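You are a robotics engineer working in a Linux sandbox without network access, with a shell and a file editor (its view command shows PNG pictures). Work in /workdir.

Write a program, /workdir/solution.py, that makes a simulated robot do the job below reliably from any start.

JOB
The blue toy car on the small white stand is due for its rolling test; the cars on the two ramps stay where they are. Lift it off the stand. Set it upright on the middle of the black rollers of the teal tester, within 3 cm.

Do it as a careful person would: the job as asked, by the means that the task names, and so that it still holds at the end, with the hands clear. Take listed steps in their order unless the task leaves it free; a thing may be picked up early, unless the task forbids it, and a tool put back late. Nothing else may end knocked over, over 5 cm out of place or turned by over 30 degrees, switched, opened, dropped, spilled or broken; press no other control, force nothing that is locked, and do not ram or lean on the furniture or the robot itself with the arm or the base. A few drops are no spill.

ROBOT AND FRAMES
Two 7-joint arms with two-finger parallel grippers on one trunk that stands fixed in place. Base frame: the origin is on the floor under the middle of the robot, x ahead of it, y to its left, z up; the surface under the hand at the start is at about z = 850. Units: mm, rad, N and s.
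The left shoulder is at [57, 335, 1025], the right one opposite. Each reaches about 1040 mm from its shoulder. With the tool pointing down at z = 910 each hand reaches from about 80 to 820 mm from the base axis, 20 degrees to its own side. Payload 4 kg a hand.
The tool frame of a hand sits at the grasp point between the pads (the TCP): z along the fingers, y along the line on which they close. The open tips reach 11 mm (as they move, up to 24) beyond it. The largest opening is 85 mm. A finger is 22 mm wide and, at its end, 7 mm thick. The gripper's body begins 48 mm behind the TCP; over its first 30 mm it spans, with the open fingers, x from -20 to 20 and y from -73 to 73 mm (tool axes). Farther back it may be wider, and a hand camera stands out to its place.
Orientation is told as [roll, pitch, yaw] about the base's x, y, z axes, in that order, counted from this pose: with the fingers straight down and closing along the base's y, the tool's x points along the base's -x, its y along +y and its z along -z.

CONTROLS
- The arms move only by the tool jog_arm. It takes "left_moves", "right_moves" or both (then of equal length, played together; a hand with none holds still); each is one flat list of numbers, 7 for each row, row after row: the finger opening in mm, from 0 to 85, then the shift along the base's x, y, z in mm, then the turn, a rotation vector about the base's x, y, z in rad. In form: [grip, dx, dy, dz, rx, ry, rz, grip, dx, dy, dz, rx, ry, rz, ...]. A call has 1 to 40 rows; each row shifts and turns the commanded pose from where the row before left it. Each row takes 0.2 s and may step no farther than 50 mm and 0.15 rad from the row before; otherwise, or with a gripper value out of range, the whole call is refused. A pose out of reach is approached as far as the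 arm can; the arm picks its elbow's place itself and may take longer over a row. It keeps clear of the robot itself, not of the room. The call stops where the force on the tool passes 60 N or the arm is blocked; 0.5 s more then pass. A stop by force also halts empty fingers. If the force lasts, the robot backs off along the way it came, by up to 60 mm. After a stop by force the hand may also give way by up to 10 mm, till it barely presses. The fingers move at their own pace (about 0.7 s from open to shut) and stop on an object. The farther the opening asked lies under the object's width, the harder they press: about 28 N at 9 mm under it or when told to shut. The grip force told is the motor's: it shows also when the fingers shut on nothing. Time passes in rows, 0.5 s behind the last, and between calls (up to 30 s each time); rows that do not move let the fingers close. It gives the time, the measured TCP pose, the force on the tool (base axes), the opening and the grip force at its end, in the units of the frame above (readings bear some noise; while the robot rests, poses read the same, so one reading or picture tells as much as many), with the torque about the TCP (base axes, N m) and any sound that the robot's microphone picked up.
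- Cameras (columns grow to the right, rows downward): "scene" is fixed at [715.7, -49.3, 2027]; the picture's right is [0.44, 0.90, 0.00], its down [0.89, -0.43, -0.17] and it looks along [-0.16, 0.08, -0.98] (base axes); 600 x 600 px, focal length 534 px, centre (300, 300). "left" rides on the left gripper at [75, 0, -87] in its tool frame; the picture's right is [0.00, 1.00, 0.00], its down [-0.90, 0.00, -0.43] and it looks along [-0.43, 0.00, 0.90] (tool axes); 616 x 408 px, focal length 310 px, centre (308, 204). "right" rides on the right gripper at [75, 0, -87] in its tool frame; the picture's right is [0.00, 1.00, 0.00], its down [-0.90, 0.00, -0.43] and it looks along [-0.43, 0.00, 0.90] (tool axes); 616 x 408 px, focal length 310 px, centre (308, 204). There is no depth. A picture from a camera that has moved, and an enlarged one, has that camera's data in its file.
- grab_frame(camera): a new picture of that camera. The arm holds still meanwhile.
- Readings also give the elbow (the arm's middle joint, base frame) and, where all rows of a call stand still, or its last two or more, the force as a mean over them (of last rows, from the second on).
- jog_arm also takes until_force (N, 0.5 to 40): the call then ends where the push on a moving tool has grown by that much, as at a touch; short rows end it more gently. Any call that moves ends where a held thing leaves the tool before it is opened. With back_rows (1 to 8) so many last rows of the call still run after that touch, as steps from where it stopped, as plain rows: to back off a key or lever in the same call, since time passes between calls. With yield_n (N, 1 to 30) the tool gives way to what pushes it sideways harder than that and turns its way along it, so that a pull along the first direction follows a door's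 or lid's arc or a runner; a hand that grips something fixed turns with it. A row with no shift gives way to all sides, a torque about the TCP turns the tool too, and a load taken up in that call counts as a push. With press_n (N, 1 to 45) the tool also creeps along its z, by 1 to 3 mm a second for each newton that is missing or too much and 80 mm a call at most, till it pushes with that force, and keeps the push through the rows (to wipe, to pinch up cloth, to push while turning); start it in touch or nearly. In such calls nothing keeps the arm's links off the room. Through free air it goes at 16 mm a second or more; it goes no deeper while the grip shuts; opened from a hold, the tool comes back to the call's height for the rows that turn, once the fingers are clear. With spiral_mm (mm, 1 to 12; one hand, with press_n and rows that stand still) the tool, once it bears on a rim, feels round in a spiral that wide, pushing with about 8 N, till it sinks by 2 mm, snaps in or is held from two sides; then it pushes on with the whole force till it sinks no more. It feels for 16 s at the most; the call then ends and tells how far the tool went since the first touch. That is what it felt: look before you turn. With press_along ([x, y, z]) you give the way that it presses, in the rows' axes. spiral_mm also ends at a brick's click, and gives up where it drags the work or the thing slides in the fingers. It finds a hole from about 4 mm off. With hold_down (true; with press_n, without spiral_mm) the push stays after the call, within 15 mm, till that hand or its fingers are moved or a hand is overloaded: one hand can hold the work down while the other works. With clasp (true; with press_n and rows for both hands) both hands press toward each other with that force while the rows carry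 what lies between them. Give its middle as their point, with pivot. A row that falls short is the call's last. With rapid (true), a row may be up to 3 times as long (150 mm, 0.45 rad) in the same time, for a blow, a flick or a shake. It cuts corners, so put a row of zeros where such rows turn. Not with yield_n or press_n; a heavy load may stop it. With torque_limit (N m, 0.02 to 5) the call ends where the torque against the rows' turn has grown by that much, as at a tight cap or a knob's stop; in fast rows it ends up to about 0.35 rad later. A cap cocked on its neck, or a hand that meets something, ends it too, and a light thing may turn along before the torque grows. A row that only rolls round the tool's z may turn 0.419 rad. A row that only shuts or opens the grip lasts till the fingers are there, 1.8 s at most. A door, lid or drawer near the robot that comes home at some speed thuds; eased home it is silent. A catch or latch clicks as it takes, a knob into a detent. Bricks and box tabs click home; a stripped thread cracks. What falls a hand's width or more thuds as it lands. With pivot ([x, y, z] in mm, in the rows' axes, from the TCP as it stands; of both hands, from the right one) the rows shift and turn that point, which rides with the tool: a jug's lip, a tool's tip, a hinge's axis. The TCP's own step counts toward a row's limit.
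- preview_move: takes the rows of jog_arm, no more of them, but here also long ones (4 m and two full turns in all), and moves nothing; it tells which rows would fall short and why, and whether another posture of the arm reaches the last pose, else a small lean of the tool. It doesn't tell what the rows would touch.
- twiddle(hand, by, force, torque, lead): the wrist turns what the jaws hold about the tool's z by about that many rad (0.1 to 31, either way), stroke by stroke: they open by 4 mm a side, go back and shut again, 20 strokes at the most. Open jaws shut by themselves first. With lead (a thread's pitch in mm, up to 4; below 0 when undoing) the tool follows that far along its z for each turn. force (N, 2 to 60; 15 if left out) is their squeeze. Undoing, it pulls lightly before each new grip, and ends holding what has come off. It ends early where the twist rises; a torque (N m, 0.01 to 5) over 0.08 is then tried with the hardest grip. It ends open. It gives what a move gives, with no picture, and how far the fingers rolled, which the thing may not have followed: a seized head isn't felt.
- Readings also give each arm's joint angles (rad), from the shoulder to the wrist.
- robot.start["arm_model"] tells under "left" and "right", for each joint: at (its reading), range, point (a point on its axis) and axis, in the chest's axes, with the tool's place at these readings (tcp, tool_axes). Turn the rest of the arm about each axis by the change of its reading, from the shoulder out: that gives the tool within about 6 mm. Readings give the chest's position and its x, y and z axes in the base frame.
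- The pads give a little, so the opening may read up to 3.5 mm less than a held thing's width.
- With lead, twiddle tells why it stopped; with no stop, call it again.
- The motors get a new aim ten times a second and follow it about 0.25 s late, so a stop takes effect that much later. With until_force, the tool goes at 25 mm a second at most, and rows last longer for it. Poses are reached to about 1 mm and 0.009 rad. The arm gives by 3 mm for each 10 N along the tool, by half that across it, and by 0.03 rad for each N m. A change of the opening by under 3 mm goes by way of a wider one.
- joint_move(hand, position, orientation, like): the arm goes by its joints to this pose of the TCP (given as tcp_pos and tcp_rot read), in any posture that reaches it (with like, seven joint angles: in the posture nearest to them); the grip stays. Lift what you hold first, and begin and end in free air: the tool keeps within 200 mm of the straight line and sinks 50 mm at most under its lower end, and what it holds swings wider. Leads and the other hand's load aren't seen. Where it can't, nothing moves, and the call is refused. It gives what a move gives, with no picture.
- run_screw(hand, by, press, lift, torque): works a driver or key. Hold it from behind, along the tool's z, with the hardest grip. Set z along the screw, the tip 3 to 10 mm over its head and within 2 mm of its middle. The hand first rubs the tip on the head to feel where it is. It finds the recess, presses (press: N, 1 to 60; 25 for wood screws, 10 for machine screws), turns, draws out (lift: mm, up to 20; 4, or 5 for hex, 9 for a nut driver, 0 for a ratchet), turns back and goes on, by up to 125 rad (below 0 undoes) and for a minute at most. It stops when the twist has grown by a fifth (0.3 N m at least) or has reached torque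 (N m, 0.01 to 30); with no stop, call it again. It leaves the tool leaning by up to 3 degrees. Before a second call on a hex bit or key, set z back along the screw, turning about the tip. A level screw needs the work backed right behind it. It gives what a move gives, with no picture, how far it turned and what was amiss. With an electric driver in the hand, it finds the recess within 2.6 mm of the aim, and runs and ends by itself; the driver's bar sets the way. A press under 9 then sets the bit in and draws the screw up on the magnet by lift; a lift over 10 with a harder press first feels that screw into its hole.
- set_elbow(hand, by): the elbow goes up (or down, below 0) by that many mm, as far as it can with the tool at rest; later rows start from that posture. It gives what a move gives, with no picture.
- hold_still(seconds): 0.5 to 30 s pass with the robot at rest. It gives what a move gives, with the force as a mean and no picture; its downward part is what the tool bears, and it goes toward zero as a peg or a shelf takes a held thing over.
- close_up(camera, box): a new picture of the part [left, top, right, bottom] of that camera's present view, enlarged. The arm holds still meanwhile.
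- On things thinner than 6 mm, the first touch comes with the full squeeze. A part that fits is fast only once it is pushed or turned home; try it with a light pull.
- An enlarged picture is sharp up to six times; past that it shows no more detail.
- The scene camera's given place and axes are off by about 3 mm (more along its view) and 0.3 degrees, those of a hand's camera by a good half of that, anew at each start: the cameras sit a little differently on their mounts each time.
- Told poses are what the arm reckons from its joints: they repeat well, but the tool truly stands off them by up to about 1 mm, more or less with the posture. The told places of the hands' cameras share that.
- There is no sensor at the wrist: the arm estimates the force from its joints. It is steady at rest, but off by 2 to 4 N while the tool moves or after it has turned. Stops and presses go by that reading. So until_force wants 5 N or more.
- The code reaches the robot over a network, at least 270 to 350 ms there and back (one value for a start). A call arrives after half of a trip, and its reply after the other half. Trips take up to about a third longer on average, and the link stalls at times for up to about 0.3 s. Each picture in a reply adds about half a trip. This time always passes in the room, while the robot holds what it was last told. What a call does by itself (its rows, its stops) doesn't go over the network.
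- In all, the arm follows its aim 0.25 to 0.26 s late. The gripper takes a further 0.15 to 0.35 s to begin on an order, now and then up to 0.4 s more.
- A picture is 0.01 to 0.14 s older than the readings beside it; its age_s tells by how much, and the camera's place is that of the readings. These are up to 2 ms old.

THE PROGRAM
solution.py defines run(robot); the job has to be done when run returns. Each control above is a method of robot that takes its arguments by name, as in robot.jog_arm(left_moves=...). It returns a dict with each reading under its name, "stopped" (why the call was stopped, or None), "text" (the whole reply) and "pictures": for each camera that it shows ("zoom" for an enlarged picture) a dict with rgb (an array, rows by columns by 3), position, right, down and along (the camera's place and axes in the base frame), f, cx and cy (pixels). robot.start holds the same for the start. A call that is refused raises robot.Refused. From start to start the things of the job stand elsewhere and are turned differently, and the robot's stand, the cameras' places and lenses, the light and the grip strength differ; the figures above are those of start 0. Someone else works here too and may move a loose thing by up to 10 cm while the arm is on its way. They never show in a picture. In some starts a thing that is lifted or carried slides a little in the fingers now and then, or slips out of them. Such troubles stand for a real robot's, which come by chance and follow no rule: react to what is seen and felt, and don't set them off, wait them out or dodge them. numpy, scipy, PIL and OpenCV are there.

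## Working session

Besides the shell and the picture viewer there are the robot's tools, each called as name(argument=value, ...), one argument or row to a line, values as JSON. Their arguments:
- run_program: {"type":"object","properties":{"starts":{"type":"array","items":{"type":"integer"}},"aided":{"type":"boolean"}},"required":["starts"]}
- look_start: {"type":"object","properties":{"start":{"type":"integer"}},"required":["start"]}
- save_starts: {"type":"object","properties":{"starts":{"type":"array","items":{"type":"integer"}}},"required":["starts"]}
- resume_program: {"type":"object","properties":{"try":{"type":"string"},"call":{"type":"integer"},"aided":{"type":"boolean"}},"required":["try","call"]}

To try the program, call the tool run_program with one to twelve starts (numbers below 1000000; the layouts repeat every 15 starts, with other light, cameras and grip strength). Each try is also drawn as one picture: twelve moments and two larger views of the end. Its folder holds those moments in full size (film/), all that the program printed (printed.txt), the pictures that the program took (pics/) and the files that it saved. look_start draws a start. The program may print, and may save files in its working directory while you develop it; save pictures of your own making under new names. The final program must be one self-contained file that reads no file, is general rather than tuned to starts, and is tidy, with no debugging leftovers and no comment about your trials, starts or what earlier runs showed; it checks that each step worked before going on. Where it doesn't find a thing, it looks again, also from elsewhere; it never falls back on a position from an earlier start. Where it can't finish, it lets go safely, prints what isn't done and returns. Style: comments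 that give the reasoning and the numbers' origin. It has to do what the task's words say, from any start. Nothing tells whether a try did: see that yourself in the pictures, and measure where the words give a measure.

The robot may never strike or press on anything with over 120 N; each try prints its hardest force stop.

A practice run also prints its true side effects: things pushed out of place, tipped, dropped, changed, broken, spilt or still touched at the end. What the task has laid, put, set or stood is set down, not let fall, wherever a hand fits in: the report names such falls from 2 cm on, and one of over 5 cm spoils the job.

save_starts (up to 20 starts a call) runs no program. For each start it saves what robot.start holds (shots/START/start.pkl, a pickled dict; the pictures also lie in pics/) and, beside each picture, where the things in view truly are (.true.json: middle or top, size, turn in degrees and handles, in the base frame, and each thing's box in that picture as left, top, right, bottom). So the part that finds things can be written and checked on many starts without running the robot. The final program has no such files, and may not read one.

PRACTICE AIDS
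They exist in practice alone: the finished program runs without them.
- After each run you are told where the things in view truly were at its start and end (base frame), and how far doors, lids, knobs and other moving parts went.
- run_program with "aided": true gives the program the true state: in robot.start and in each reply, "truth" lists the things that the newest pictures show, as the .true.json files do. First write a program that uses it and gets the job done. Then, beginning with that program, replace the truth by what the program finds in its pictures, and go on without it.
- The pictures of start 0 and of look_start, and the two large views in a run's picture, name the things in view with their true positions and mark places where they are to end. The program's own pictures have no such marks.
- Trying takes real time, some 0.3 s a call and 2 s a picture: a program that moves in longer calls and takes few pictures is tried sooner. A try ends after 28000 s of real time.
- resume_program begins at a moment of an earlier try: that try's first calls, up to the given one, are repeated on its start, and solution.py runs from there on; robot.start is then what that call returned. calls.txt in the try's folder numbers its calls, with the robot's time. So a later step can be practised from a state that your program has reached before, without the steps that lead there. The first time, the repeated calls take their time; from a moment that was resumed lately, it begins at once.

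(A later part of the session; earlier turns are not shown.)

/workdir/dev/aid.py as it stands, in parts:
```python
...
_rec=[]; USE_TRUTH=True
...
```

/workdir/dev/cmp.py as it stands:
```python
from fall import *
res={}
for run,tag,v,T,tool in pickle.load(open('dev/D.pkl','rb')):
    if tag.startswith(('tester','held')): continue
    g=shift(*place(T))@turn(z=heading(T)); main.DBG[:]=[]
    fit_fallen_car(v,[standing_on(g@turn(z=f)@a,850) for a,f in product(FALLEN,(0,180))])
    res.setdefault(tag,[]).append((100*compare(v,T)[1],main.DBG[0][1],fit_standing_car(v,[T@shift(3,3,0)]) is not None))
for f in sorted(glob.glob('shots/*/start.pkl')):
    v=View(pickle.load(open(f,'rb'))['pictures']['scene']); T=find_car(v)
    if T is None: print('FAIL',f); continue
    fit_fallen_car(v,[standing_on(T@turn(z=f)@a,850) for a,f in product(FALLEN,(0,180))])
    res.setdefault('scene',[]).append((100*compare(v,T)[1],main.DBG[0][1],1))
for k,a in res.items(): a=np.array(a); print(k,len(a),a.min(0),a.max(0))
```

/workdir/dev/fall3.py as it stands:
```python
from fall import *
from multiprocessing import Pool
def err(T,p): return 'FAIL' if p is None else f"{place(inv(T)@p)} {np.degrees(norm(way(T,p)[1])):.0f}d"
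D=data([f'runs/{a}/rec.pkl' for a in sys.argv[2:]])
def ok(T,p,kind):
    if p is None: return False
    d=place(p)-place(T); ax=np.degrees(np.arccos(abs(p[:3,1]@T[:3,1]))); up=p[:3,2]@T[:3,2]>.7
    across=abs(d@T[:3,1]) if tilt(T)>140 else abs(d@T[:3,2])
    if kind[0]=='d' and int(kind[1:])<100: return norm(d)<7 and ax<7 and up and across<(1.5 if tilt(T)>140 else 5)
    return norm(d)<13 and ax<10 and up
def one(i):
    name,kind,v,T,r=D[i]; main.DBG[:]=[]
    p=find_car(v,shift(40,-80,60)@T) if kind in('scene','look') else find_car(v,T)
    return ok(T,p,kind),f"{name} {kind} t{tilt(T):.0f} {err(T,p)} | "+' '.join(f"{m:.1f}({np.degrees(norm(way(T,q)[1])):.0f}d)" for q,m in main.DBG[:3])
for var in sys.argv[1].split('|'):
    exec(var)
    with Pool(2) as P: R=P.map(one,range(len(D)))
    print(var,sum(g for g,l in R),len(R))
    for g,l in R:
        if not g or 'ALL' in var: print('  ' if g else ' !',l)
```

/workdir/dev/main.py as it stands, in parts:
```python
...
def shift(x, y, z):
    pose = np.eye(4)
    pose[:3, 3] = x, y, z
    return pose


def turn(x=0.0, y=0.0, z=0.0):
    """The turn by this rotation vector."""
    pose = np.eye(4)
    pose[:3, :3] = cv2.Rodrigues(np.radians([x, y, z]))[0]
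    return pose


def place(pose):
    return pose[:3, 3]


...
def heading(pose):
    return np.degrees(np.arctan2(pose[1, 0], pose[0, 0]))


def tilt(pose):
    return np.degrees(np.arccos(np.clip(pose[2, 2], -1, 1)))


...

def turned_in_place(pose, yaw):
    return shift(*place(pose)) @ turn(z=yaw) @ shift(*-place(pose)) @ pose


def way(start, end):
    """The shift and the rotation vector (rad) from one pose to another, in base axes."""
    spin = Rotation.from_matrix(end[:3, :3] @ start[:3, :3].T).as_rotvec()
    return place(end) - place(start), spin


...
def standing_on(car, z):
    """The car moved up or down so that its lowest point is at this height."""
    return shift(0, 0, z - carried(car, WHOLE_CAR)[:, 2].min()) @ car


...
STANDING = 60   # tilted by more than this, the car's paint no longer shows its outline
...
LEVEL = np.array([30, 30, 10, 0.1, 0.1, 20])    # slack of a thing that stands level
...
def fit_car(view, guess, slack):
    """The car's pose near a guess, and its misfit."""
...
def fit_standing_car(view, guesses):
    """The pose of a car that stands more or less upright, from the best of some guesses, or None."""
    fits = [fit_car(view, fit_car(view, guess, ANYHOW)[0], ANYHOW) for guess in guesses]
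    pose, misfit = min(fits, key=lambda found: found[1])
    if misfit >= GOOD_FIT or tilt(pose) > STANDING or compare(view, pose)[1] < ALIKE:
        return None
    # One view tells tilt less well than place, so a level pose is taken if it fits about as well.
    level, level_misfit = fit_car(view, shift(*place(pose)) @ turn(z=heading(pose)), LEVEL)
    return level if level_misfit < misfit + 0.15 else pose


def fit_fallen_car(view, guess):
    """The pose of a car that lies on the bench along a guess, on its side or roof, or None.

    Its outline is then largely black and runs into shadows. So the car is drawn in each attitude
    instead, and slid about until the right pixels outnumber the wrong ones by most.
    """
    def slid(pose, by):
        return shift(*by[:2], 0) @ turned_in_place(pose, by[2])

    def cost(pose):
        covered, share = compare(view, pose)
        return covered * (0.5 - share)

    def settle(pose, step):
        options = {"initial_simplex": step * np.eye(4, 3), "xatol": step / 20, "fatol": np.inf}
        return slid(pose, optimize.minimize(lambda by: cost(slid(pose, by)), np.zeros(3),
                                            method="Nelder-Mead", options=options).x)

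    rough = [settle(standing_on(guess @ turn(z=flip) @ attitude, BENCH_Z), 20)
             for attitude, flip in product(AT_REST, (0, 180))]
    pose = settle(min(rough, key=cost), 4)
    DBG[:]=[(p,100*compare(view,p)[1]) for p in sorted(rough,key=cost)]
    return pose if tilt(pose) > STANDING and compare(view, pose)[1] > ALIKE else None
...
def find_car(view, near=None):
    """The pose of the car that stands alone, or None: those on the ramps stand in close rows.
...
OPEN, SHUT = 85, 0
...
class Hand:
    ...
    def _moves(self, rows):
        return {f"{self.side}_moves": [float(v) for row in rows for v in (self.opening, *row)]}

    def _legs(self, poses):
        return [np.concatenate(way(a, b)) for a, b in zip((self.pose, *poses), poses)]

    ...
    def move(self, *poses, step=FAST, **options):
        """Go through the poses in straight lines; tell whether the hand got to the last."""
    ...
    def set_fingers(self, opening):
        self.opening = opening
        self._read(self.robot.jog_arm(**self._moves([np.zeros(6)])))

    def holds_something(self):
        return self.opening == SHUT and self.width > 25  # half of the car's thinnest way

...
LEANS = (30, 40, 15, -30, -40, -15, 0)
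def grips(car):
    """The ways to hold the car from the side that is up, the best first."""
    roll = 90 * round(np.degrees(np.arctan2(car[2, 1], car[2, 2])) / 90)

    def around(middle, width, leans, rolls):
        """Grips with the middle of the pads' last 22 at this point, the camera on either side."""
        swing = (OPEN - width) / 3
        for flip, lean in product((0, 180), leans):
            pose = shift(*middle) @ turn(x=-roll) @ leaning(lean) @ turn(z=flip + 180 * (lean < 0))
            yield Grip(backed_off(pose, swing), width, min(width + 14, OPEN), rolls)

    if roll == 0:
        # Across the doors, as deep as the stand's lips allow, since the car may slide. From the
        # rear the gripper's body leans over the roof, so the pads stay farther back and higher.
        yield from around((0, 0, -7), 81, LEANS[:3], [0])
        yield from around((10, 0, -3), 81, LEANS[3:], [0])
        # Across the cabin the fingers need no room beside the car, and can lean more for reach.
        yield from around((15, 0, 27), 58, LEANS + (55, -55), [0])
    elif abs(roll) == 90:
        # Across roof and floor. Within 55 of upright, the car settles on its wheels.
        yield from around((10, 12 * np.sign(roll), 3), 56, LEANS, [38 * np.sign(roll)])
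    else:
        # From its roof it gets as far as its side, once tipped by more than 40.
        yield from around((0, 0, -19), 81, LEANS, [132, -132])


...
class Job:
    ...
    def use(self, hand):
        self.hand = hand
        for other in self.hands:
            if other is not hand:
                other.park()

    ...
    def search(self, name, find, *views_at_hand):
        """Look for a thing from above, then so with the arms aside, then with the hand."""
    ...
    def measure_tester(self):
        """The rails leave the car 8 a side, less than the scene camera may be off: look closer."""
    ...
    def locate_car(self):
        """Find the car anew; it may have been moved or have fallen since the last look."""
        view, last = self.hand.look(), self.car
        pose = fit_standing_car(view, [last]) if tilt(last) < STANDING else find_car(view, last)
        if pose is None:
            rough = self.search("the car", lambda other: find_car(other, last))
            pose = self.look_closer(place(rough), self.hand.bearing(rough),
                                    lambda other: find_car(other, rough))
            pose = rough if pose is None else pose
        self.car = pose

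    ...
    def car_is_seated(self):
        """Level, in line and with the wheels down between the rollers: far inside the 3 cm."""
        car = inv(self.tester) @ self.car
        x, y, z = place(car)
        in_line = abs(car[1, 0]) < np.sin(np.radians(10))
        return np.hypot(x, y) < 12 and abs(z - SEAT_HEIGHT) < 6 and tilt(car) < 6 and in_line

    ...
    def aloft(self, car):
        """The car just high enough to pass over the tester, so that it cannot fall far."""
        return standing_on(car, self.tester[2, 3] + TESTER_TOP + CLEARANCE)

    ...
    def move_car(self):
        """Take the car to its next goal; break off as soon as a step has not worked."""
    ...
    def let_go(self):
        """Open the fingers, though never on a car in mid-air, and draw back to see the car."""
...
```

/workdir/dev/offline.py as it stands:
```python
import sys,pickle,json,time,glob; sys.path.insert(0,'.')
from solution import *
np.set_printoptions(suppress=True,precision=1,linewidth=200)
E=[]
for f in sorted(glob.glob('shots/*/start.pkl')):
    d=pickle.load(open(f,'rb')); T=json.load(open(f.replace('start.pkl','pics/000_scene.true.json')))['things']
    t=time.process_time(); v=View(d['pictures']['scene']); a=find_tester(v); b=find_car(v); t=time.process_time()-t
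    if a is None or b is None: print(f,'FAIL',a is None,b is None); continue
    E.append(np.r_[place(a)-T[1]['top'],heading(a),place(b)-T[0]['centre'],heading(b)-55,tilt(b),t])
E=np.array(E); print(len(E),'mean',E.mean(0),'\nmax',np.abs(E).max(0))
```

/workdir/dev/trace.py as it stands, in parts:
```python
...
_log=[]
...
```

```bash
cd /workdir && export OMP_NUM_THREADS=1 OPENBLAS_NUM_THREADS=1; python - <<'E'
s=open('dev/main.py').read()
s=s.replace('''def turned_in_place(pose, yaw):
    return shift(*place(pose)) @ turn(z=yaw) @ shift(*-place(pose)) @ pose
''','''def levelled(pose):
    return shift(*place(pose)) @ turn(z=heading(pose))
''')
s=s.replace('''        return shift(*by[:2], 0) @ turned_in_place(pose, by[2])
''','''        return levelled(pose) @ shift(*by[:2], 0) @ turn(z=by[2]) @ inv(levelled(pose)) @ pose
''')
s=s.replace("standing_on(guess @ turn(z=flip) @ attitude","standing_on(levelled(guess) @ turn(z=flip) @ attitude")
s=s.replace("fit_car(view, shift(*place(pose)) @ turn(z=heading(pose)), LEVEL)","fit_car(view, levelled(pose), LEVEL)")
s=s.replace('''        pose = fit_standing_car(view, [last]) if tilt(last) < STANDING else find_car(view, last)
''','''        upright = tilt(last) < STANDING
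        pose = fit_standing_car(view, [last]) if upright else fit_fallen_car(view, last)
''')
open('dev/main.py','w').write(s)
E
sed -i "s/else find_car(v,T)/else fit_fallen_car(v,shift(5,-5,0)@T)/" dev/fall3.py; time python dev/fall3.py "ALL=1" | grep  "ALL\|!\| d[0-9][0-9] "
sed -i 's/fit_fallen_car(v,\[standing_on(\(.\)@turn(z=f)@a,850) for a,f in product(FALLEN,(0,180))\])/q=fit_fallen_car(v,\1)/; s/main.DBG\[0\]\[1\]/q is not None/' dev/cmp.py; python dev/cmp.py
```

```text
ALL=1 33 36
   013_36:4 d68 t158 [-1.9 -0.8 -2.7] 0d | 77.6(0d) 77.7(0d) 63.8(93d)
 ! 013_36:10 d65 t116 [ 6.6  1.7 -3.9] 2d | 75.0(2d) 75.0(178d) 68.8(176d)
   014_40:18 d70 t159 [-0.   0.9 -2. ] 1d | 85.2(1d) 84.7(1d) 66.4(121d)
   014_41:9 d67 t116 [ 4.6  0.5 -1.6] 2d | 69.8(2d) 65.9(175d) 57.8(28d)
 ! 014_42:25 d188 t174 [14.9  0.8 -0.3] 16d | 80.0(16d) 66.3(68d) 64.8(156d)
 ! 014_42:27 d68 t174 [16.2  0.3 -0.1] 16d | 79.8(17d) 79.1(17d) 66.1(126d)
   014_43:36 d65 t116 [ 4.1 -0.8 -2. ] 1d | 67.6(1d) 63.0(176d) 55.2(28d)
far 10 [83.3  0.   1. ] [85.7  0.   1. ]
hover 14 [79.8  0.   1. ] [83.3  0.   1. ]
end 9 [84.5  0.   1. ] [87.8  0.   1. ]
benchfar 15 [80.4  0.   1. ] [86.6  0.   1. ]
benchhover 13 [82.  0.  1.] [83.6  0.   1. ]
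far4 6 [82.5  0.   1. ] [86.  0.  1.]
hover4 6 [81.5  0.   1. ] [84.4  0.   1. ]
end4 6 [85.2  0.   1. ] [88.3  0.   1. ]
scene 20 [74.  0.  1.] [87.1  0.   1. ]
real	0m15.601s
user	0m25.253s
sys	0m0.263s
```

```bash
cd /workdir && python - <<'E'
s=open('dev/main.py').read()
s=s.replace("def around(middle, width, leans, rolls):","def around(middle, width, opening, leans, rolls):")
s=s.replace("width, min(width + 14, OPEN), rolls)","width, opening, rolls)")
s=s.replace("81, LEANS","81, OPEN, LEANS").replace("58, LEANS","58, 72, LEANS").replace("56, LEANS","56, 80, LEANS")
open('dev/main.py','w').write(s)
E
cat > dev/stage2.py <<'E'

# ---- development: let the car fall rolled over, to practise picking it up again
USE_TRUTH=False
def _true(self):
    for r in _rec[::-1][:3]:
        if r['T'] is not None: return r['T']
def _do(self):
    self.tester = self.search("the tester", find_tester, self.first_view)
    self.car = self.search("the car on the stand", find_car, self.first_view)
    self.use(self.hands[0]); self.measure_tester()
    rng=np.random.default_rng(int(self.robot.start['pictures']['scene']['rgb'].sum()))
    carry=Job.carry
    def state():
        T=_true(self); q=inv(self.tester)@self.car
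        e='?' if T is None else f"{norm(way(T,self.car)[0]):.0f}/{np.degrees(norm(way(T,self.car)[1])):.0f}"
        return ('seated' if self.car_is_seated() else f"{place(q).round().astype(int).tolist()} h{heading(q):.0f} t{tilt(q):.0f}")+f" e{e}"
    for k in range(2):
        def drop(self,grip,goal):
            h=self.hand; f=rng.uniform(.35,.5)
            p=self.tester@shift(-198*(1-f)+rng.uniform(-10,40),307*(1-f),0)@turn(z=rng.uniform(0,55)+(180 if abs(heading(goal))>90 else 0))
            h.move(self.aloft(self.car)@grip.pose); up=shift(0,0,10)@self.aloft(p)@grip.pose; h.move(up)
            if not h.holds_something(): return False
            for s in rng.permutation([1,-1]):
                q=shift(0,0,10)@self.aloft(p@turn(x=s*rng.uniform(70,85)))@grip.pose
                if 'short' not in self.robot.preview_move(**h._moves(h._legs([q])))['text']: h.move(q); break
            h.set_fingers(85); h.move(up); h.set_fingers(0); self.car=h.pose@self.held
            return False
        _log.append(f'DROP'); Job.carry=drop; self.move_car(); Job.carry=carry; self.let_go(); self.locate_car(); line=[state()]
        try:
            for n in range(8):
                if self.car_is_seated(): break
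                self.move_car(); self.let_go(); self.locate_car(); line.append(self.hand.side[0]+' '+state())
        finally: print(' -> '.join(line))
        if not self.car_is_seated(): return
Job.do=_do
E
cat dev/main.py dev/aid.py dev/stage2.py dev/trace.py > solution.py
```

```text
(no output)
```

run_program(
  starts=[40,41,42,43],
  aided=true,
)

```text
start 40: the program crashed; ended at 0 s after 0 calls; force stops 0; side effects: none; picture: runs/015_start40/film.png
truly, at the start (base frame, mm): toy car middle [637.0, 92.0, 915.0], turned -35.0 degrees; tester rollers top [835.0, -215.0, 899.0], turned -90.0 degrees; car roof middle [647.0, 106.0, 941.0], turned -35.0 degrees; roof screw middle [651.0, 112.0, 942.0], turned -35.0 degrees; front right wheel middle [579.0, 73.0, 897.0], turned to 0.0 degrees (shut 0.0, open 360.0); bonnet screw middle [618.0, 65.0, 923.0], turned -35.0 degrees; rear right wheel middle [636.0, 155.0, 897.0], turned to 0.0 degrees (shut 0.0, open 360.0); front left wheel middle [639.0, 31.0, 897.0], turned to 0.0 degrees (shut 0.0, open 360.0); rear left wheel middle [696.0, 113.0, 897.0], turned to 0.0 degrees (shut 0.0, open 360.0); start button middle [669.0, -185.0, 887.0], slid to -0.0 (shut 0.0, open 3.0)
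truly, at the end (base frame, mm): toy car middle [637.0, 92.0, 915.0], turned -35.0 degrees; tester rollers top [835.0, -215.0, 899.0], turned -90.0 degrees; car roof middle [647.0, 106.0, 941.0], turned -35.0 degrees; roof screw middle [651.0, 112.0, 942.0], turned -35.0 degrees; front right wheel middle [579.0, 73.0, 897.0], turned to 0.0 degrees (shut 0.0, open 360.0); bonnet screw middle [618.0, 65.0, 923.0], turned -35.0 degrees; rear right wheel middle [636.0, 155.0, 897.0], turned to 0.0 degrees (shut 0.0, open 360.0); front left wheel middle [639.0, 31.0, 897.0], turned to 0.0 degrees (shut 0.0, open 360.0); rear left wheel middle [696.0, 113.0, 897.0], turned to 0.0 degrees (shut 0.0, open 360.0); start button middle [669.0, -185.0, 887.0], slid to -0.0 (shut 0.0, open 3.0)
truly, parts that move: front right wheel turns from 0 (shut) to 360 (open) degrees: 0 at the start, 0 to 0 on the way, 0 at the end; rear right wheel turns from 0 (shut) to 360 (open) degrees: 0 at the start, 0 to 0 on the way, 0 at the end; front left wheel turns from 0 (shut) to 360 (open) degrees: 0 at the start, 0 to 0 on the way, 0 at the end; rear left wheel turns from 0 (shut) to 360 (open) degrees: 0 at the start, 0 to 0 on the way, 0 at the end; start button slides from 0 (shut) to 3 (open) mm: -0 at the start, -0 to -0 on the way, -0 at the end
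Traceback (most recent call last):
  File "solution.py", line 962, in run
    try: _run(_R(robot))
         ~~~~^^^^^^^^^^^
  File "solution.py", line 894, in run
    try: _run0(robot)
         ~~~~~^^^^^^^
  File "solution.py", line 854, in run
    job.do()
    ~~~~~~^^
  File "solution.py", line 904, in _do
    self.car = self.search("the car on the stand", find_car, self.first_view)
               ~~~~~~~~~~~^^^^^^^^^^^^^^^^^^^^^^^^^^^^^^^^^^^^^^^^^^^^^^^^^^^
  File "solution.py", line 662, in search
    pose = find(view)
  File "solution.py", line 411, in find_car
    pose = fit_standing_car(view, [guess, guess @ turn(z=180)])
  File "solution.py", line 358, in fit_standing_car
    if misfit >= GOOD_FIT or tilt(pose) > STANDING or compare(view, pose)[1] < ALIKE:
                                                      ~~~~~~~^^^^^^^^^^^^
  File "solution.py", line 347, in compare
    for shape, colour, _ in sorted(PARTS, key=lambda part: (eye - part[0].mean(0)) @ part[2]):
                            ~~~~~~^^^^^^^^^^^^^^^^^^^^^^^^^^^^^^^^^^^^^^^^^^^^^^^^^^^^^^^^^^^
  File "solution.py", line 347, in <lambda>
    for shape, colour, _ in sorted(PARTS, key=lambda part: (eye - part[0].mean(0)) @ part[2]):
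                                                                  ^^^^^^^^^^^^
AttributeError: 'str' object has no attribute 'mean'

start 41: the program crashed; ended at 0 s after 0 calls; force stops 0; side effects: none; picture: runs/015_start41/film.png
truly, at the start (base frame, mm): toy car middle [587.0, 92.0, 915.0], turned -35.0 degrees; tester rollers top [785.0, -215.0, 899.0], turned -90.0 degrees; car roof middle [597.0, 106.0, 941.0], turned -35.0 degrees; roof screw middle [601.0, 112.0, 942.0], turned -35.0 degrees; bonnet screw middle [568.0, 65.0, 923.0], turned -35.0 degrees; front right wheel middle [529.0, 73.0, 897.0], turned to 0.0 degrees (shut 0.0, open 360.0); rear right wheel middle [586.0, 155.0, 897.0], turned to 0.0 degrees (shut 0.0, open 360.0); front left wheel middle [589.0, 31.0, 897.0], turned to 0.0 degrees (shut 0.0, open 360.0); rear left wheel middle [646.0, 113.0, 897.0], turned to 0.0 degrees (shut 0.0, open 360.0); direction switch middle [615.0, -365.0, 1039.0], slid to -5.0 (shut -5.0, open 5.0); car roof middle [560.0, -153.0, 853.0], turned -80.0 degrees; start button middle [619.0, -185.0, 887.0], slid to -0.0 (shut 0.0, open 3.0); spare screw middle [520.0, -326.0, 858.0], turned 10.0 degrees; stop button middle [619.0, -245.0, 887.0], slid to -0.0 (shut 0.0, open 3.0); cordless screwdriver middle [635.0, -365.0, 975.0], turned -90.0 degrees; spare screw middle [539.0, -325.0, 858.0], turned -70.0 degrees
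truly, at the end (base frame, mm): toy car middle [587.0, 92.0, 915.0], turned -35.0 degrees; tester rollers top [785.0, -215.0, 899.0], turned -90.0 degrees; car roof middle [597.0, 106.0, 941.0], turned -35.0 degrees; roof screw middle [601.0, 112.0, 942.0], turned -35.0 degrees; bonnet screw middle [568.0, 65.0, 923.0], turned -35.0 degrees; front right wheel middle [529.0, 73.0, 897.0], turned to 0.0 degrees (shut 0.0, open 360.0); rear right wheel middle [586.0, 155.0, 897.0], turned to 0.0 degrees (shut 0.0, open 360.0); front left wheel middle [589.0, 31.0, 897.0], turned to 0.0 degrees (shut 0.0, open 360.0); rear left wheel middle [646.0, 113.0, 897.0], turned to 0.0 degrees (shut 0.0, open 360.0); direction switch middle [615.0, -365.0, 1039.0], slid to -5.0 (shut -5.0, open 5.0); car roof middle [560.0, -153.0, 853.0], turned -80.0 degrees; start button middle [619.0, -185.0, 887.0], slid to -0.0 (shut 0.0, open 3.0); spare screw middle [520.0, -326.0, 858.0], turned 10.0 degrees; stop button middle [619.0, -245.0, 887.0], slid to -0.0 (shut 0.0, open 3.0); cordless screwdriver middle [635.0, -365.0, 975.0], turned -90.0 degrees; spare screw middle [539.0, -325.0, 858.0], turned -70.0 degrees
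truly, parts that move: front right wheel turns from 0 (shut) to 360 (open) degrees: 0 at the start, 0 to 0 on the way, 0 at the end; rear right wheel turns from 0 (shut) to 360 (open) degrees: 0 at the start, 0 to 0 on the way, 0 at the end; front left wheel turns from 0 (shut) to 360 (open) degrees: 0 at the start, 0 to 0 on the way, 0 at the end; rear left wheel turns from 0 (shut) to 360 (open) degrees: 0 at the start, 0 to 0 on the way, 0 at the end; direction switch slides from -5 (shut) to 5 (open) mm: -5 at the start, -5 to -5 on the way, -5 at the end; start button slides from 0 (shut) to 3 (open) mm: -0 at the start, -0 to -0 on the way, -0 at the end; stop button slides from 0 (shut) to 3 (open) mm: -0 at the start, -0 to -0 on the way, -0 at the end
Traceback (most recent call last):
  File "solution.py", line 962, in run
    try: _run(_R(robot))
         ~~~~^^^^^^^^^^^
  File "solution.py", line 894, in run
    try: _run0(robot)
         ~~~~~^^^^^^^
  File "solution.py", line 854, in run
    job.do()
    ~~~~~~^^
  File "solution.py", line 904, in _do
    self.car = self.search("the car on the stand", find_car, self.first_view)
               ~~~~~~~~~~~^^^^^^^^^^^^^^^^^^^^^^^^^^^^^^^^^^^^^^^^^^^^^^^^^^^
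  File "solution.py", line 662, in search
    pose = find(view)
  File "solution.py", line 411, in find_car
    pose = fit_standing_car(view, [guess, guess @ turn(z=180)])
  File "solution.py", line 358, in fit_standing_car
    if misfit >= GOOD_FIT or tilt(pose) > STANDING or compare(view, pose)[1] < ALIKE:
                                                      ~~~~~~~^^^^^^^^^^^^
  File "solution.py", line 347, in compare
    for shape, colour, _ in sorted(PARTS, key=lambda part: (eye - part[0].mean(0)) @ part[2]):
                            ~~~~~~^^^^^^^^^^^^^^^^^^^^^^^^^^^^^^^^^^^^^^^^^^^^^^^^^^^^^^^^^^^
  File "solution.py", line 347, in <lambda>
    for shape, colour, _ in sorted(PARTS, key=lambda part: (eye - part[0].mean(0)) @ part[2]):
                                                                  ^^^^^^^^^^^^
AttributeError: 'str' object has no attribute 'mean'

start 42: the program crashed; ended at 0 s after 0 calls; force stops 0; side effects: none; picture: runs/015_start42/film.png
truly, at the start (base frame, mm): toy car middle [587.0, 192.0, 915.0], turned -35.0 degrees; tester rollers top [785.0, -115.0, 899.0], turned -90.0 degrees; direction switch middle [615.0, -265.0, 1039.0], slid to -5.0 (shut -5.0, open 5.0); car roof middle [432.0, 761.0, 933.0], turned -90.0 degrees; roof screw middle [438.0, 761.0, 935.0], turned -90.0 degrees; bonnet screw middle [385.0, 762.0, 907.0], turned -90.0 degrees; front left wheel middle [373.0, 725.0, 878.0], turned to 0.1 degrees (shut 0.0, open 360.0); toy car middle [419.0, 761.0, 904.0], turned -90.0 degrees; rear left wheel middle [472.0, 724.0, 894.0], turned to 0.1 degrees (shut 0.0, open 360.0); cordless screwdriver middle [635.0, -265.0, 975.0], turned -90.0 degrees; spare screw middle [530.0, -238.0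, 859.0], turned -55.0 degrees; spare screw middle [539.0, -225.0, 858.0], turned -70.0 degrees; parts tray middle [532.0, -250.0, 862.0], turned -92.0 degrees; spare screw middle [530.0, -256.0, 858.0], turned -130.0 degrees; front left wheel middle [535.0, 725.0, 905.0], turned to 0.3 degrees (shut 0.0, open 360.0); stop button middle [619.0, -145.0, 887.0], slid to -0.0 (shut 0.0, open 3.0)
truly, at the end (base frame, mm): toy car middle [587.0, 192.0, 915.0], turned -35.0 degrees; tester rollers top [785.0, -115.0, 899.0], turned -90.0 degrees; direction switch middle [615.0, -265.0, 1039.0], slid to -5.0 (shut -5.0, open 5.0); car roof middle [432.0, 761.0, 933.0], turned -90.0 degrees; roof screw middle [438.0, 761.0, 935.0], turned -90.0 degrees; bonnet screw middle [385.0, 762.0, 907.0], turned -90.0 degrees; front left wheel middle [373.0, 725.0, 878.0], turned to 0.1 degrees (shut 0.0, open 360.0); toy car middle [419.0, 761.0, 904.0], turned -90.0 degrees; rear left wheel middle [472.0, 724.0, 894.0], turned to 0.1 degrees (shut 0.0, open 360.0); cordless screwdriver middle [635.0, -265.0, 975.0], turned -90.0 degrees; spare screw middle [530.0, -238.0, 859.0], turned -55.0 degrees; spare screw middle [539.0, -225.0, 858.0], turned -70.0 degrees; parts tray middle [532.0, -250.0, 862.0], turned -92.0 degrees; spare screw middle [530.0, -256.0, 858.0], turned -130.0 degrees; front left wheel middle [535.0, 725.0, 905.0], turned to 0.3 degrees (shut 0.0, open 360.0); stop button middle [619.0, -145.0, 887.0], slid to -0.0 (shut 0.0, open 3.0)
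truly, parts that move: direction switch slides from -5 (shut) to 5 (open) mm: -5 at the start, -5 to -5 on the way, -5 at the end; front left wheel turns from 0 (shut) to 360 (open) degrees: 0.1 at the start, 0.1 to 0.1 on the way, 0.1 at the end; rear left wheel turns from 0 (shut) to 360 (open) degrees: 0.1 at the start, 0.1 to 0.1 on the way, 0.1 at the end; front left wheel turns from 0 (shut) to 360 (open) degrees: 0.3 at the start, 0.3 to 0.3 on the way, 0.3 at the end; stop button slides from 0 (shut) to 3 (open) mm: -0 at the start, -0 to -0 on the way, -0 at the end
Traceback (most recent call last):
  File "solution.py", line 962, in run
    try: _run(_R(robot))
         ~~~~^^^^^^^^^^^
  File "solution.py", line 894, in run
    try: _run0(robot)
         ~~~~~^^^^^^^
  File "solution.py", line 854, in run
    job.do()
    ~~~~~~^^
  File "solution.py", line 904, in _do
    self.car = self.search("the car on the stand", find_car, self.first_view)
               ~~~~~~~~~~~^^^^^^^^^^^^^^^^^^^^^^^^^^^^^^^^^^^^^^^^^^^^^^^^^^^
  File "solution.py", line 662, in search
    pose = find(view)
  File "solution.py", line 411, in find_car
    pose = fit_standing_car(view, [guess, guess @ turn(z=180)])
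  File "solution.py", line 358, in fit_standing_car
    if misfit >= GOOD_FIT or tilt(pose) > STANDING or compare(view, pose)[1] < ALIKE:
                                                      ~~~~~~~^^^^^^^^^^^^
  File "solution.py", line 347, in compare
    for shape, colour, _ in sorted(PARTS, key=lambda part: (eye - part[0].mean(0)) @ part[2]):
                            ~~~~~~^^^^^^^^^^^^^^^^^^^^^^^^^^^^^^^^^^^^^^^^^^^^^^^^^^^^^^^^^^^
  File "solution.py", line 347, in <lambda>
    for shape, colour, _ in sorted(PARTS, key=lambda part: (eye - part[0].mean(0)) @ part[2]):
                                                                  ^^^^^^^^^^^^
AttributeError: 'str' object has no attribute 'mean'

start 43: the program crashed; ended at 0 s after 0 calls; force stops 0; side effects: none; picture: runs/015_start43/film.png
truly, at the start (base frame, mm): toy car middle [587.0, 142.0, 915.0], turned -35.0 degrees; tester rollers top [785.0, -165.0, 899.0], turned -90.0 degrees; car roof middle [597.0, 156.0, 941.0], turned -35.0 degrees; roof screw middle [601.0, 162.0, 942.0], turned -35.0 degrees; bonnet screw middle [568.0, 115.0, 923.0], turned -35.0 degrees; front right wheel middle [529.0, 123.0, 897.0], turned to 0.0 degrees (shut 0.0, open 360.0); rear right wheel middle [586.0, 205.0, 897.0], turned to 0.0 degrees (shut 0.0, open 360.0); front left wheel middle [589.0, 81.0, 897.0], turned to 0.0 degrees (shut 0.0, open 360.0); rear left wheel middle [646.0, 163.0, 897.0], turned to 0.0 degrees (shut 0.0, open 360.0); direction switch middle [615.0, -315.0, 1039.0], slid to -5.0 (shut -5.0, open 5.0); cordless screwdriver middle [635.0, -315.0, 975.0], turned -90.0 degrees; spare screw middle [530.0, -288.0, 859.0], turned -55.0 degrees; spare screw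 middle [539.0, -275.0, 858.0], turned -70.0 degrees; parts tray middle [532.0, -300.0, 862.0], turned -92.0 degrees; spare screw middle [530.0, -306.0, 858.0], turned -130.0 degrees; stop button middle [619.0, -195.0, 887.0], slid to -0.0 (shut 0.0, open 3.0)
truly, at the end (base frame, mm): toy car middle [587.0, 142.0, 915.0], turned -35.0 degrees; tester rollers top [785.0, -165.0, 899.0], turned -90.0 degrees; car roof middle [597.0, 156.0, 941.0], turned -35.0 degrees; roof screw middle [601.0, 162.0, 942.0], turned -35.0 degrees; bonnet screw middle [568.0, 115.0, 923.0], turned -35.0 degrees; front right wheel middle [529.0, 123.0, 897.0], turned to 0.0 degrees (shut 0.0, open 360.0); rear right wheel middle [586.0, 205.0, 897.0], turned to 0.0 degrees (shut 0.0, open 360.0); front left wheel middle [589.0, 81.0, 897.0], turned to 0.0 degrees (shut 0.0, open 360.0); rear left wheel middle [646.0, 163.0, 897.0], turned to 0.0 degrees (shut 0.0, open 360.0); direction switch middle [615.0, -315.0, 1039.0], slid to -5.0 (shut -5.0, open 5.0); cordless screwdriver middle [635.0, -315.0, 975.0], turned -90.0 degrees; spare screw middle [530.0, -288.0, 859.0], turned -55.0 degrees; spare screw middle [539.0, -275.0, 858.0], turned -70.0 degrees; parts tray middle [532.0, -300.0, 862.0], turned -92.0 degrees; spare screw middle [530.0, -306.0, 858.0], turned -130.0 degrees; stop button middle [619.0, -195.0, 887.0], slid to -0.0 (shut 0.0, open 3.0)
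truly, parts that move: front right wheel turns from 0 (shut) to 360 (open) degrees: 0 at the start, 0 to 0 on the way, 0 at the end; rear right wheel turns from 0 (shut) to 360 (open) degrees: 0 at the start, 0 to 0 on the way, 0 at the end; front left wheel turns from 0 (shut) to 360 (open) degrees: 0 at the start, 0 to 0 on the way, 0 at the end; rear left wheel turns from 0 (shut) to 360 (open) degrees: 0 at the start, 0 to 0 on the way, 0 at the end; direction switch slides from -5 (shut) to 5 (open) mm: -5 at the start, -5 to -5 on the way, -5 at the end; stop button slides from 0 (shut) to 3 (open) mm: -0 at the start, -0 to -0 on the way, -0 at the end
Traceback (most recent call last):
  File "solution.py", line 962, in run
    try: _run(_R(robot))
         ~~~~^^^^^^^^^^^
  File "solution.py", line 894, in run
    try: _run0(robot)
         ~~~~~^^^^^^^
  File "solution.py", line 854, in run
    job.do()
    ~~~~~~^^
  File "solution.py", line 904, in _do
    self.car = self.search("the car on the stand", find_car, self.first_view)
               ~~~~~~~~~~~^^^^^^^^^^^^^^^^^^^^^^^^^^^^^^^^^^^^^^^^^^^^^^^^^^^
  File "solution.py", line 662, in search
    pose = find(view)
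  File "solution.py", line 411, in find_car
    pose = fit_standing_car(view, [guess, guess @ turn(z=180)])
  File "solution.py", line 358, in fit_standing_car
    if misfit >= GOOD_FIT or tilt(pose) > STANDING or compare(view, pose)[1] < ALIKE:
                                                      ~~~~~~~^^^^^^^^^^^^
  File "solution.py", line 347, in compare
    for shape, colour, _ in sorted(PARTS, key=lambda part: (eye - part[0].mean(0)) @ part[2]):
                            ~~~~~~^^^^^^^^^^^^^^^^^^^^^^^^^^^^^^^^^^^^^^^^^^^^^^^^^^^^^^^^^^^
  File "solution.py", line 347, in <lambda>
    for shape, colour, _ in sorted(PARTS, key=lambda part: (eye - part[0].mean(0)) @ part[2]):
                                                                  ^^^^^^^^^^^^
AttributeError: 'str' object has no attribute 'mean'
```

```bash
cd /workdir && sed -i 's/PARTS/_TP/g' dev/aid.py && rm -f runs/015*/rec.pkl; cat dev/main.py dev/aid.py dev/stage2.py dev/trace.py > solution.py && python dev/offline.py
```

```text
20 mean [ 0.5 -2.1 -2.3 -0.1 -1.  -1.1 -3.4 -0.2  0.1  0.2] 
max [ 9.3  8.7 11.8  0.7  9.6  7.7 16.3  0.8  2.3  0.3]
```

run_program(
  starts=[40,41,42],
  aided=true,
)

```text
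start 40: the program ran to its end; ended at 187 s after 107 calls; force stops 0; side effects: none; picture: runs/016_start40/film.png
truly, at the start (base frame, mm): toy car middle [637.0, 92.0, 915.0], turned -35.0 degrees; tester rollers top [835.0, -215.0, 899.0], turned -90.0 degrees; car roof middle [647.0, 106.0, 941.0], turned -35.0 degrees; roof screw middle [651.0, 112.0, 942.0], turned -35.0 degrees; front right wheel middle [579.0, 73.0, 897.0], turned to 0.0 degrees (shut 0.0, open 360.0); bonnet screw middle [618.0, 65.0, 923.0], turned -35.0 degrees; rear right wheel middle [636.0, 155.0, 897.0], turned to 0.0 degrees (shut 0.0, open 360.0); front left wheel middle [639.0, 31.0, 897.0], turned to 0.0 degrees (shut 0.0, open 360.0); rear left wheel middle [696.0, 113.0, 897.0], turned to 0.0 degrees (shut 0.0, open 360.0); start button middle [669.0, -185.0, 887.0], slid to -0.0 (shut 0.0, open 3.0)
truly, at the end (base frame, mm): toy car middle [835.0, -213.0, 934.0], turned -90.0 degrees; bonnet screw middle [802.0, -213.0, 942.0], turned -90.0 degrees; car roof middle [853.0, -213.0, 961.0], turned -90.0 degrees; front left wheel middle [786.0, -250.0, 916.0], turned to 63.2 degrees (shut 0.0, open 360.0); front right wheel middle [786.0, -176.0, 916.0], turned to 52.8 degrees (shut 0.0, open 360.0); roof screw middle [859.0, -213.0, 961.0], turned -90.0 degrees; first test roller middle [772.0, -215.0, 894.0], turned to -0.0 degrees (shut 0.0, open 360.0); cordless screwdriver middle [685.0, -365.0, 975.0], turned -91.0 degrees; second test roller middle [799.0, -215.0, 894.0], turned to -0.1 degrees (shut 0.0, open 360.0); start button middle [669.0, -185.0, 887.0], slid to -0.0 (shut 0.0, open 3.0); stop button middle [669.0, -245.0, 887.0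], slid to -0.0 (shut 0.0, open 3.0); rear right wheel middle [886.0, -176.0, 916.0], turned to -3.7 degrees (shut 0.0, open 360.0); third test roller middle [872.0, -215.0, 894.0], turned to -0.1 degrees (shut 0.0, open 360.0); fourth test roller middle [899.0, -215.0, 894.0], turned to 0.0 degrees (shut 0.0, open 360.0); car roof middle [645.0, -86.0, 853.0], turned -80.0 degrees; parts tray middle [582.0, -350.0, 862.0], turned -92.0 degrees
truly, parts that move: front right wheel turns from 0 (shut) to 360 (open) degrees: 0 at the start, 0 to 52.8 on the way, 52.8 at the end; rear right wheel turns from 0 (shut) to 360 (open) degrees: 0 at the start, -27.4 to 9.3 on the way, -3.7 at the end; front left wheel turns from 0 (shut) to 360 (open) degrees: 0 at the start, -2.6 to 63.2 on the way, 63.2 at the end; rear left wheel turns from 0 (shut) to 360 (open) degrees: 0 at the start, -3 to 7.7 on the way, 0.1 at the end; start button slides from 0 (shut) to 3 (open) mm: -0 at the start, -0 to -0 on the way, -0 at the end; front left wheel turns from 0 (shut) to 360 (open) degrees: 0.1 at the start, 0.1 to 0.1 on the way, 0.1 at the end; rear left wheel turns from 0 (shut) to 360 (open) degrees: 0.1 at the start, 0.1 to 0.1 on the way, 0.1 at the end; front left wheel turns from 0 (shut) to 360 (open) degrees: 0.3 at the start, 0.3 to 0.3 on the way, 0.3 at the end
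[-131, 216, -14] h37 t0 e3/0 -> r seated e2/0
[-43, 187, -10] h30 t116 e1/1 -> r [-363, 114, -15] h-12 t0 e3/0 -> r [-363, 114, -15] h-12 t0 e3/0 -> r seated e6/0

start 41: the program ran to its end; ended at 194 s after 103 calls; force stops 0; side effects: none; picture: runs/016_start41/film.png
truly, at the start (base frame, mm): toy car middle [587.0, 92.0, 915.0], turned -35.0 degrees; tester rollers top [785.0, -215.0, 899.0], turned -90.0 degrees; car roof middle [597.0, 106.0, 941.0], turned -35.0 degrees; roof screw middle [601.0, 112.0, 942.0], turned -35.0 degrees; bonnet screw middle [568.0, 65.0, 923.0], turned -35.0 degrees; front right wheel middle [529.0, 73.0, 897.0], turned to 0.0 degrees (shut 0.0, open 360.0); rear right wheel middle [586.0, 155.0, 897.0], turned to 0.0 degrees (shut 0.0, open 360.0); front left wheel middle [589.0, 31.0, 897.0], turned to 0.0 degrees (shut 0.0, open 360.0); rear left wheel middle [646.0, 113.0, 897.0], turned to 0.0 degrees (shut 0.0, open 360.0); direction switch middle [615.0, -365.0, 1039.0], slid to -5.0 (shut -5.0, open 5.0); car roof middle [560.0, -153.0, 853.0], turned -80.0 degrees; start button middle [619.0, -185.0, 887.0], slid to -0.0 (shut 0.0, open 3.0); spare screw middle [520.0, -326.0, 858.0], turned 10.0 degrees; stop button middle [619.0, -245.0, 887.0], slid to -0.0 (shut 0.0, open 3.0); cordless screwdriver middle [635.0, -365.0, 975.0], turned -90.0 degrees; spare screw middle [539.0, -325.0, 858.0], turned -70.0 degrees
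truly, at the end (base frame, mm): toy car middle [785.0, -215.0, 934.0], turned -90.0 degrees; bonnet screw middle [752.0, -215.0, 942.0], turned -90.0 degrees; car roof middle [802.0, -215.0, 961.0], turned -90.0 degrees; roof screw middle [809.0, -215.0, 961.0], turned -90.0 degrees; front left wheel middle [736.0, -252.0, 916.0], turned to 117.6 degrees (shut 0.0, open 360.0); front right wheel middle [736.0, -178.0, 916.0], turned to 61.2 degrees (shut 0.0, open 360.0); direction switch middle [615.0, -365.0, 1039.0], slid to -5.0 (shut -5.0, open 5.0); first test roller middle [722.0, -215.0, 894.0], turned to -0.1 degrees (shut 0.0, open 360.0); second test roller middle [749.0, -215.0, 894.0], turned to 0.0 degrees (shut 0.0, open 360.0); cordless screwdriver middle [635.0, -365.0, 975.0], turned -90.0 degrees; stop button middle [619.0, -245.0, 887.0], slid to -0.0 (shut 0.0, open 3.0); start button middle [619.0, -185.0, 887.0], slid to -0.0 (shut 0.0, open 3.0); rear right wheel middle [836.0, -178.0, 916.0], turned to 204.8 degrees (shut 0.0, open 360.0); third test roller middle [822.0, -215.0, 894.0], turned to -0.1 degrees (shut 0.0, open 360.0); fourth test roller middle [849.0, -215.0, 894.0], turned to 0.1 degrees (shut 0.0, open 360.0); car roof middle [560.0, -153.0, 853.0], turned -80.0 degrees
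truly, parts that move: front right wheel turns from 0 (shut) to 360 (open) degrees: 0 at the start, -123.7 to 61.2 on the way, 61.2 at the end; rear right wheel turns from 0 (shut) to 360 (open) degrees: 0 at the start, -179.8 to 204.8 on the way, 204.8 at the end; front left wheel turns from 0 (shut) to 360 (open) degrees: 0 at the start, -87 to 117.6 on the way, 117.6 at the end; rear left wheel turns from 0 (shut) to 360 (open) degrees: 0 at the start, -2441.4 to 0 on the way, -2327.4 at the end; direction switch slides from -5 (shut) to 5 (open) mm: -5 at the start, -5 to -5 on the way, -5 at the end; start button slides from 0 (shut) to 3 (open) mm: -0 at the start, -0 to -0 on the way, -0 at the end; stop button slides from 0 (shut) to 3 (open) mm: -0 at the start, -0 to -0 on the way, -0 at the end; first test roller turns from 0 (shut) to 360 (open) degrees: 0 at the start, -0.1 to 0 on the way, -0.1 at the end
[-60, 231, -14] h-6 t0 e1/0 -> r seated e2/0
[-79, 192, -10] h135 t116 e2/1 -> r [-165, 175, -13] h-39 t0 e1/1 -> r seated e2/0

start 42: the program ran to its end; ended at 188 s after 160 calls; force stops 0; side effects: car tipped; car was dropped, not set down; picture: runs/016_start42/film.png
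truly, at the start (base frame, mm): toy car middle [587.0, 192.0, 915.0], turned -35.0 degrees; tester rollers top [785.0, -115.0, 899.0], turned -90.0 degrees; direction switch middle [615.0, -265.0, 1039.0], slid to -5.0 (shut -5.0, open 5.0); car roof middle [432.0, 761.0, 933.0], turned -90.0 degrees; roof screw middle [438.0, 761.0, 935.0], turned -90.0 degrees; bonnet screw middle [385.0, 762.0, 907.0], turned -90.0 degrees; front left wheel middle [373.0, 725.0, 878.0], turned to 0.1 degrees (shut 0.0, open 360.0); toy car middle [419.0, 761.0, 904.0], turned -90.0 degrees; rear left wheel middle [472.0, 724.0, 894.0], turned to 0.1 degrees (shut 0.0, open 360.0); cordless screwdriver middle [635.0, -265.0, 975.0], turned -90.0 degrees; spare screw middle [530.0, -238.0, 859.0], turned -55.0 degrees; spare screw middle [539.0, -225.0, 858.0], turned -70.0 degrees; parts tray middle [532.0, -250.0, 862.0], turned -92.0 degrees; spare screw middle [530.0, -256.0, 858.0], turned -130.0 degrees; front left wheel middle [535.0, 725.0, 905.0], turned to 0.3 degrees (shut 0.0, open 360.0); stop button middle [619.0, -145.0, 887.0], slid to -0.0 (shut 0.0, open 3.0)
truly, at the end (base frame, mm): toy car middle [683.0, 90.0, 888.0], turned 147.0 degrees; tester rollers top [785.0, -115.0, 899.0], turned -90.0 degrees; front left wheel middle [657.0, 49.0, 929.0], turned to 50.3 degrees (shut 0.0, open 360.0); rear left wheel middle [710.0, 133.0, 929.0], turned to -7.3 degrees (shut 0.0, open 360.0); car roof middle [672.0, 118.0, 876.0], turned 147.0 degrees; car roof middle [598.0, 8.0, 853.0], turned -80.0 degrees; front right wheel middle [684.0, 31.0, 863.0], turned to 30.6 degrees (shut 0.0, open 360.0); start button middle [619.0, -85.0, 887.0], slid to -0.0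 (shut 0.0, open 3.0); rear right wheel middle [738.0, 116.0, 863.0], turned to 18.2 degrees (shut 0.0, open 360.0); stop button middle [619.0, -145.0, 887.0], slid to -0.0 (shut 0.0, open 3.0); first test roller middle [722.0, -115.0, 894.0], turned to -0.0 degrees (shut 0.0, open 360.0); second test roller middle [749.0, -115.0, 894.0], turned to -0.0 degrees (shut 0.0, open 360.0); car roof middle [432.0, 761.0, 933.0], turned -90.0 degrees; third test roller middle [822.0, -115.0, 894.0], turned to -0.0 degrees (shut 0.0, open 360.0); roof screw middle [438.0, 761.0, 935.0], turned -90.0 degrees; bonnet screw middle [385.0, 762.0, 907.0], turned -90.0 degrees
truly, parts that move: direction switch slides from -5 (shut) to 5 (open) mm: -5 at the start, -5 to -5 on the way, -5 at the end; front left wheel turns from 0 (shut) to 360 (open) degrees: 0.1 at the start, 0.1 to 0.1 on the way, 0.1 at the end; rear left wheel turns from 0 (shut) to 360 (open) degrees: 0.1 at the start, -7.3 to 0.1 on the way, -7.3 at the end; front left wheel turns from 0 (shut) to 360 (open) degrees: 0.3 at the start, 0.3 to 0.3 on the way, 0.3 at the end; stop button slides from 0 (shut) to 3 (open) mm: -0 at the start, -0 to -0 on the way, -0 at the end; start button slides from 0 (shut) to 3 (open) mm: -0 at the start, -0 to -0 on the way, -0 at the end; first test roller turns from 0 (shut) to 360 (open) degrees: 0 at the start, 0 to 0 on the way, -0 at the end; second test roller turns from 0 (shut) to 360 (open) degrees: 0 at the start, -0.1 to 0 on the way, -0 at the end
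[-115, 204, -9] h11 t116 e4/2 -> r [-341, 65, -14] h-10 t0 e1/0 -> r [-341, 65, -15] h-10 t0 e2/0 -> r seated e4/0
[-106, 201, -9] h58 t116 e6/0 -> r [4, -101, -16] h-46 t158 e326/129
Not done: the car is not set on the rollers (neither hand finds a way to grip and move the car).
```

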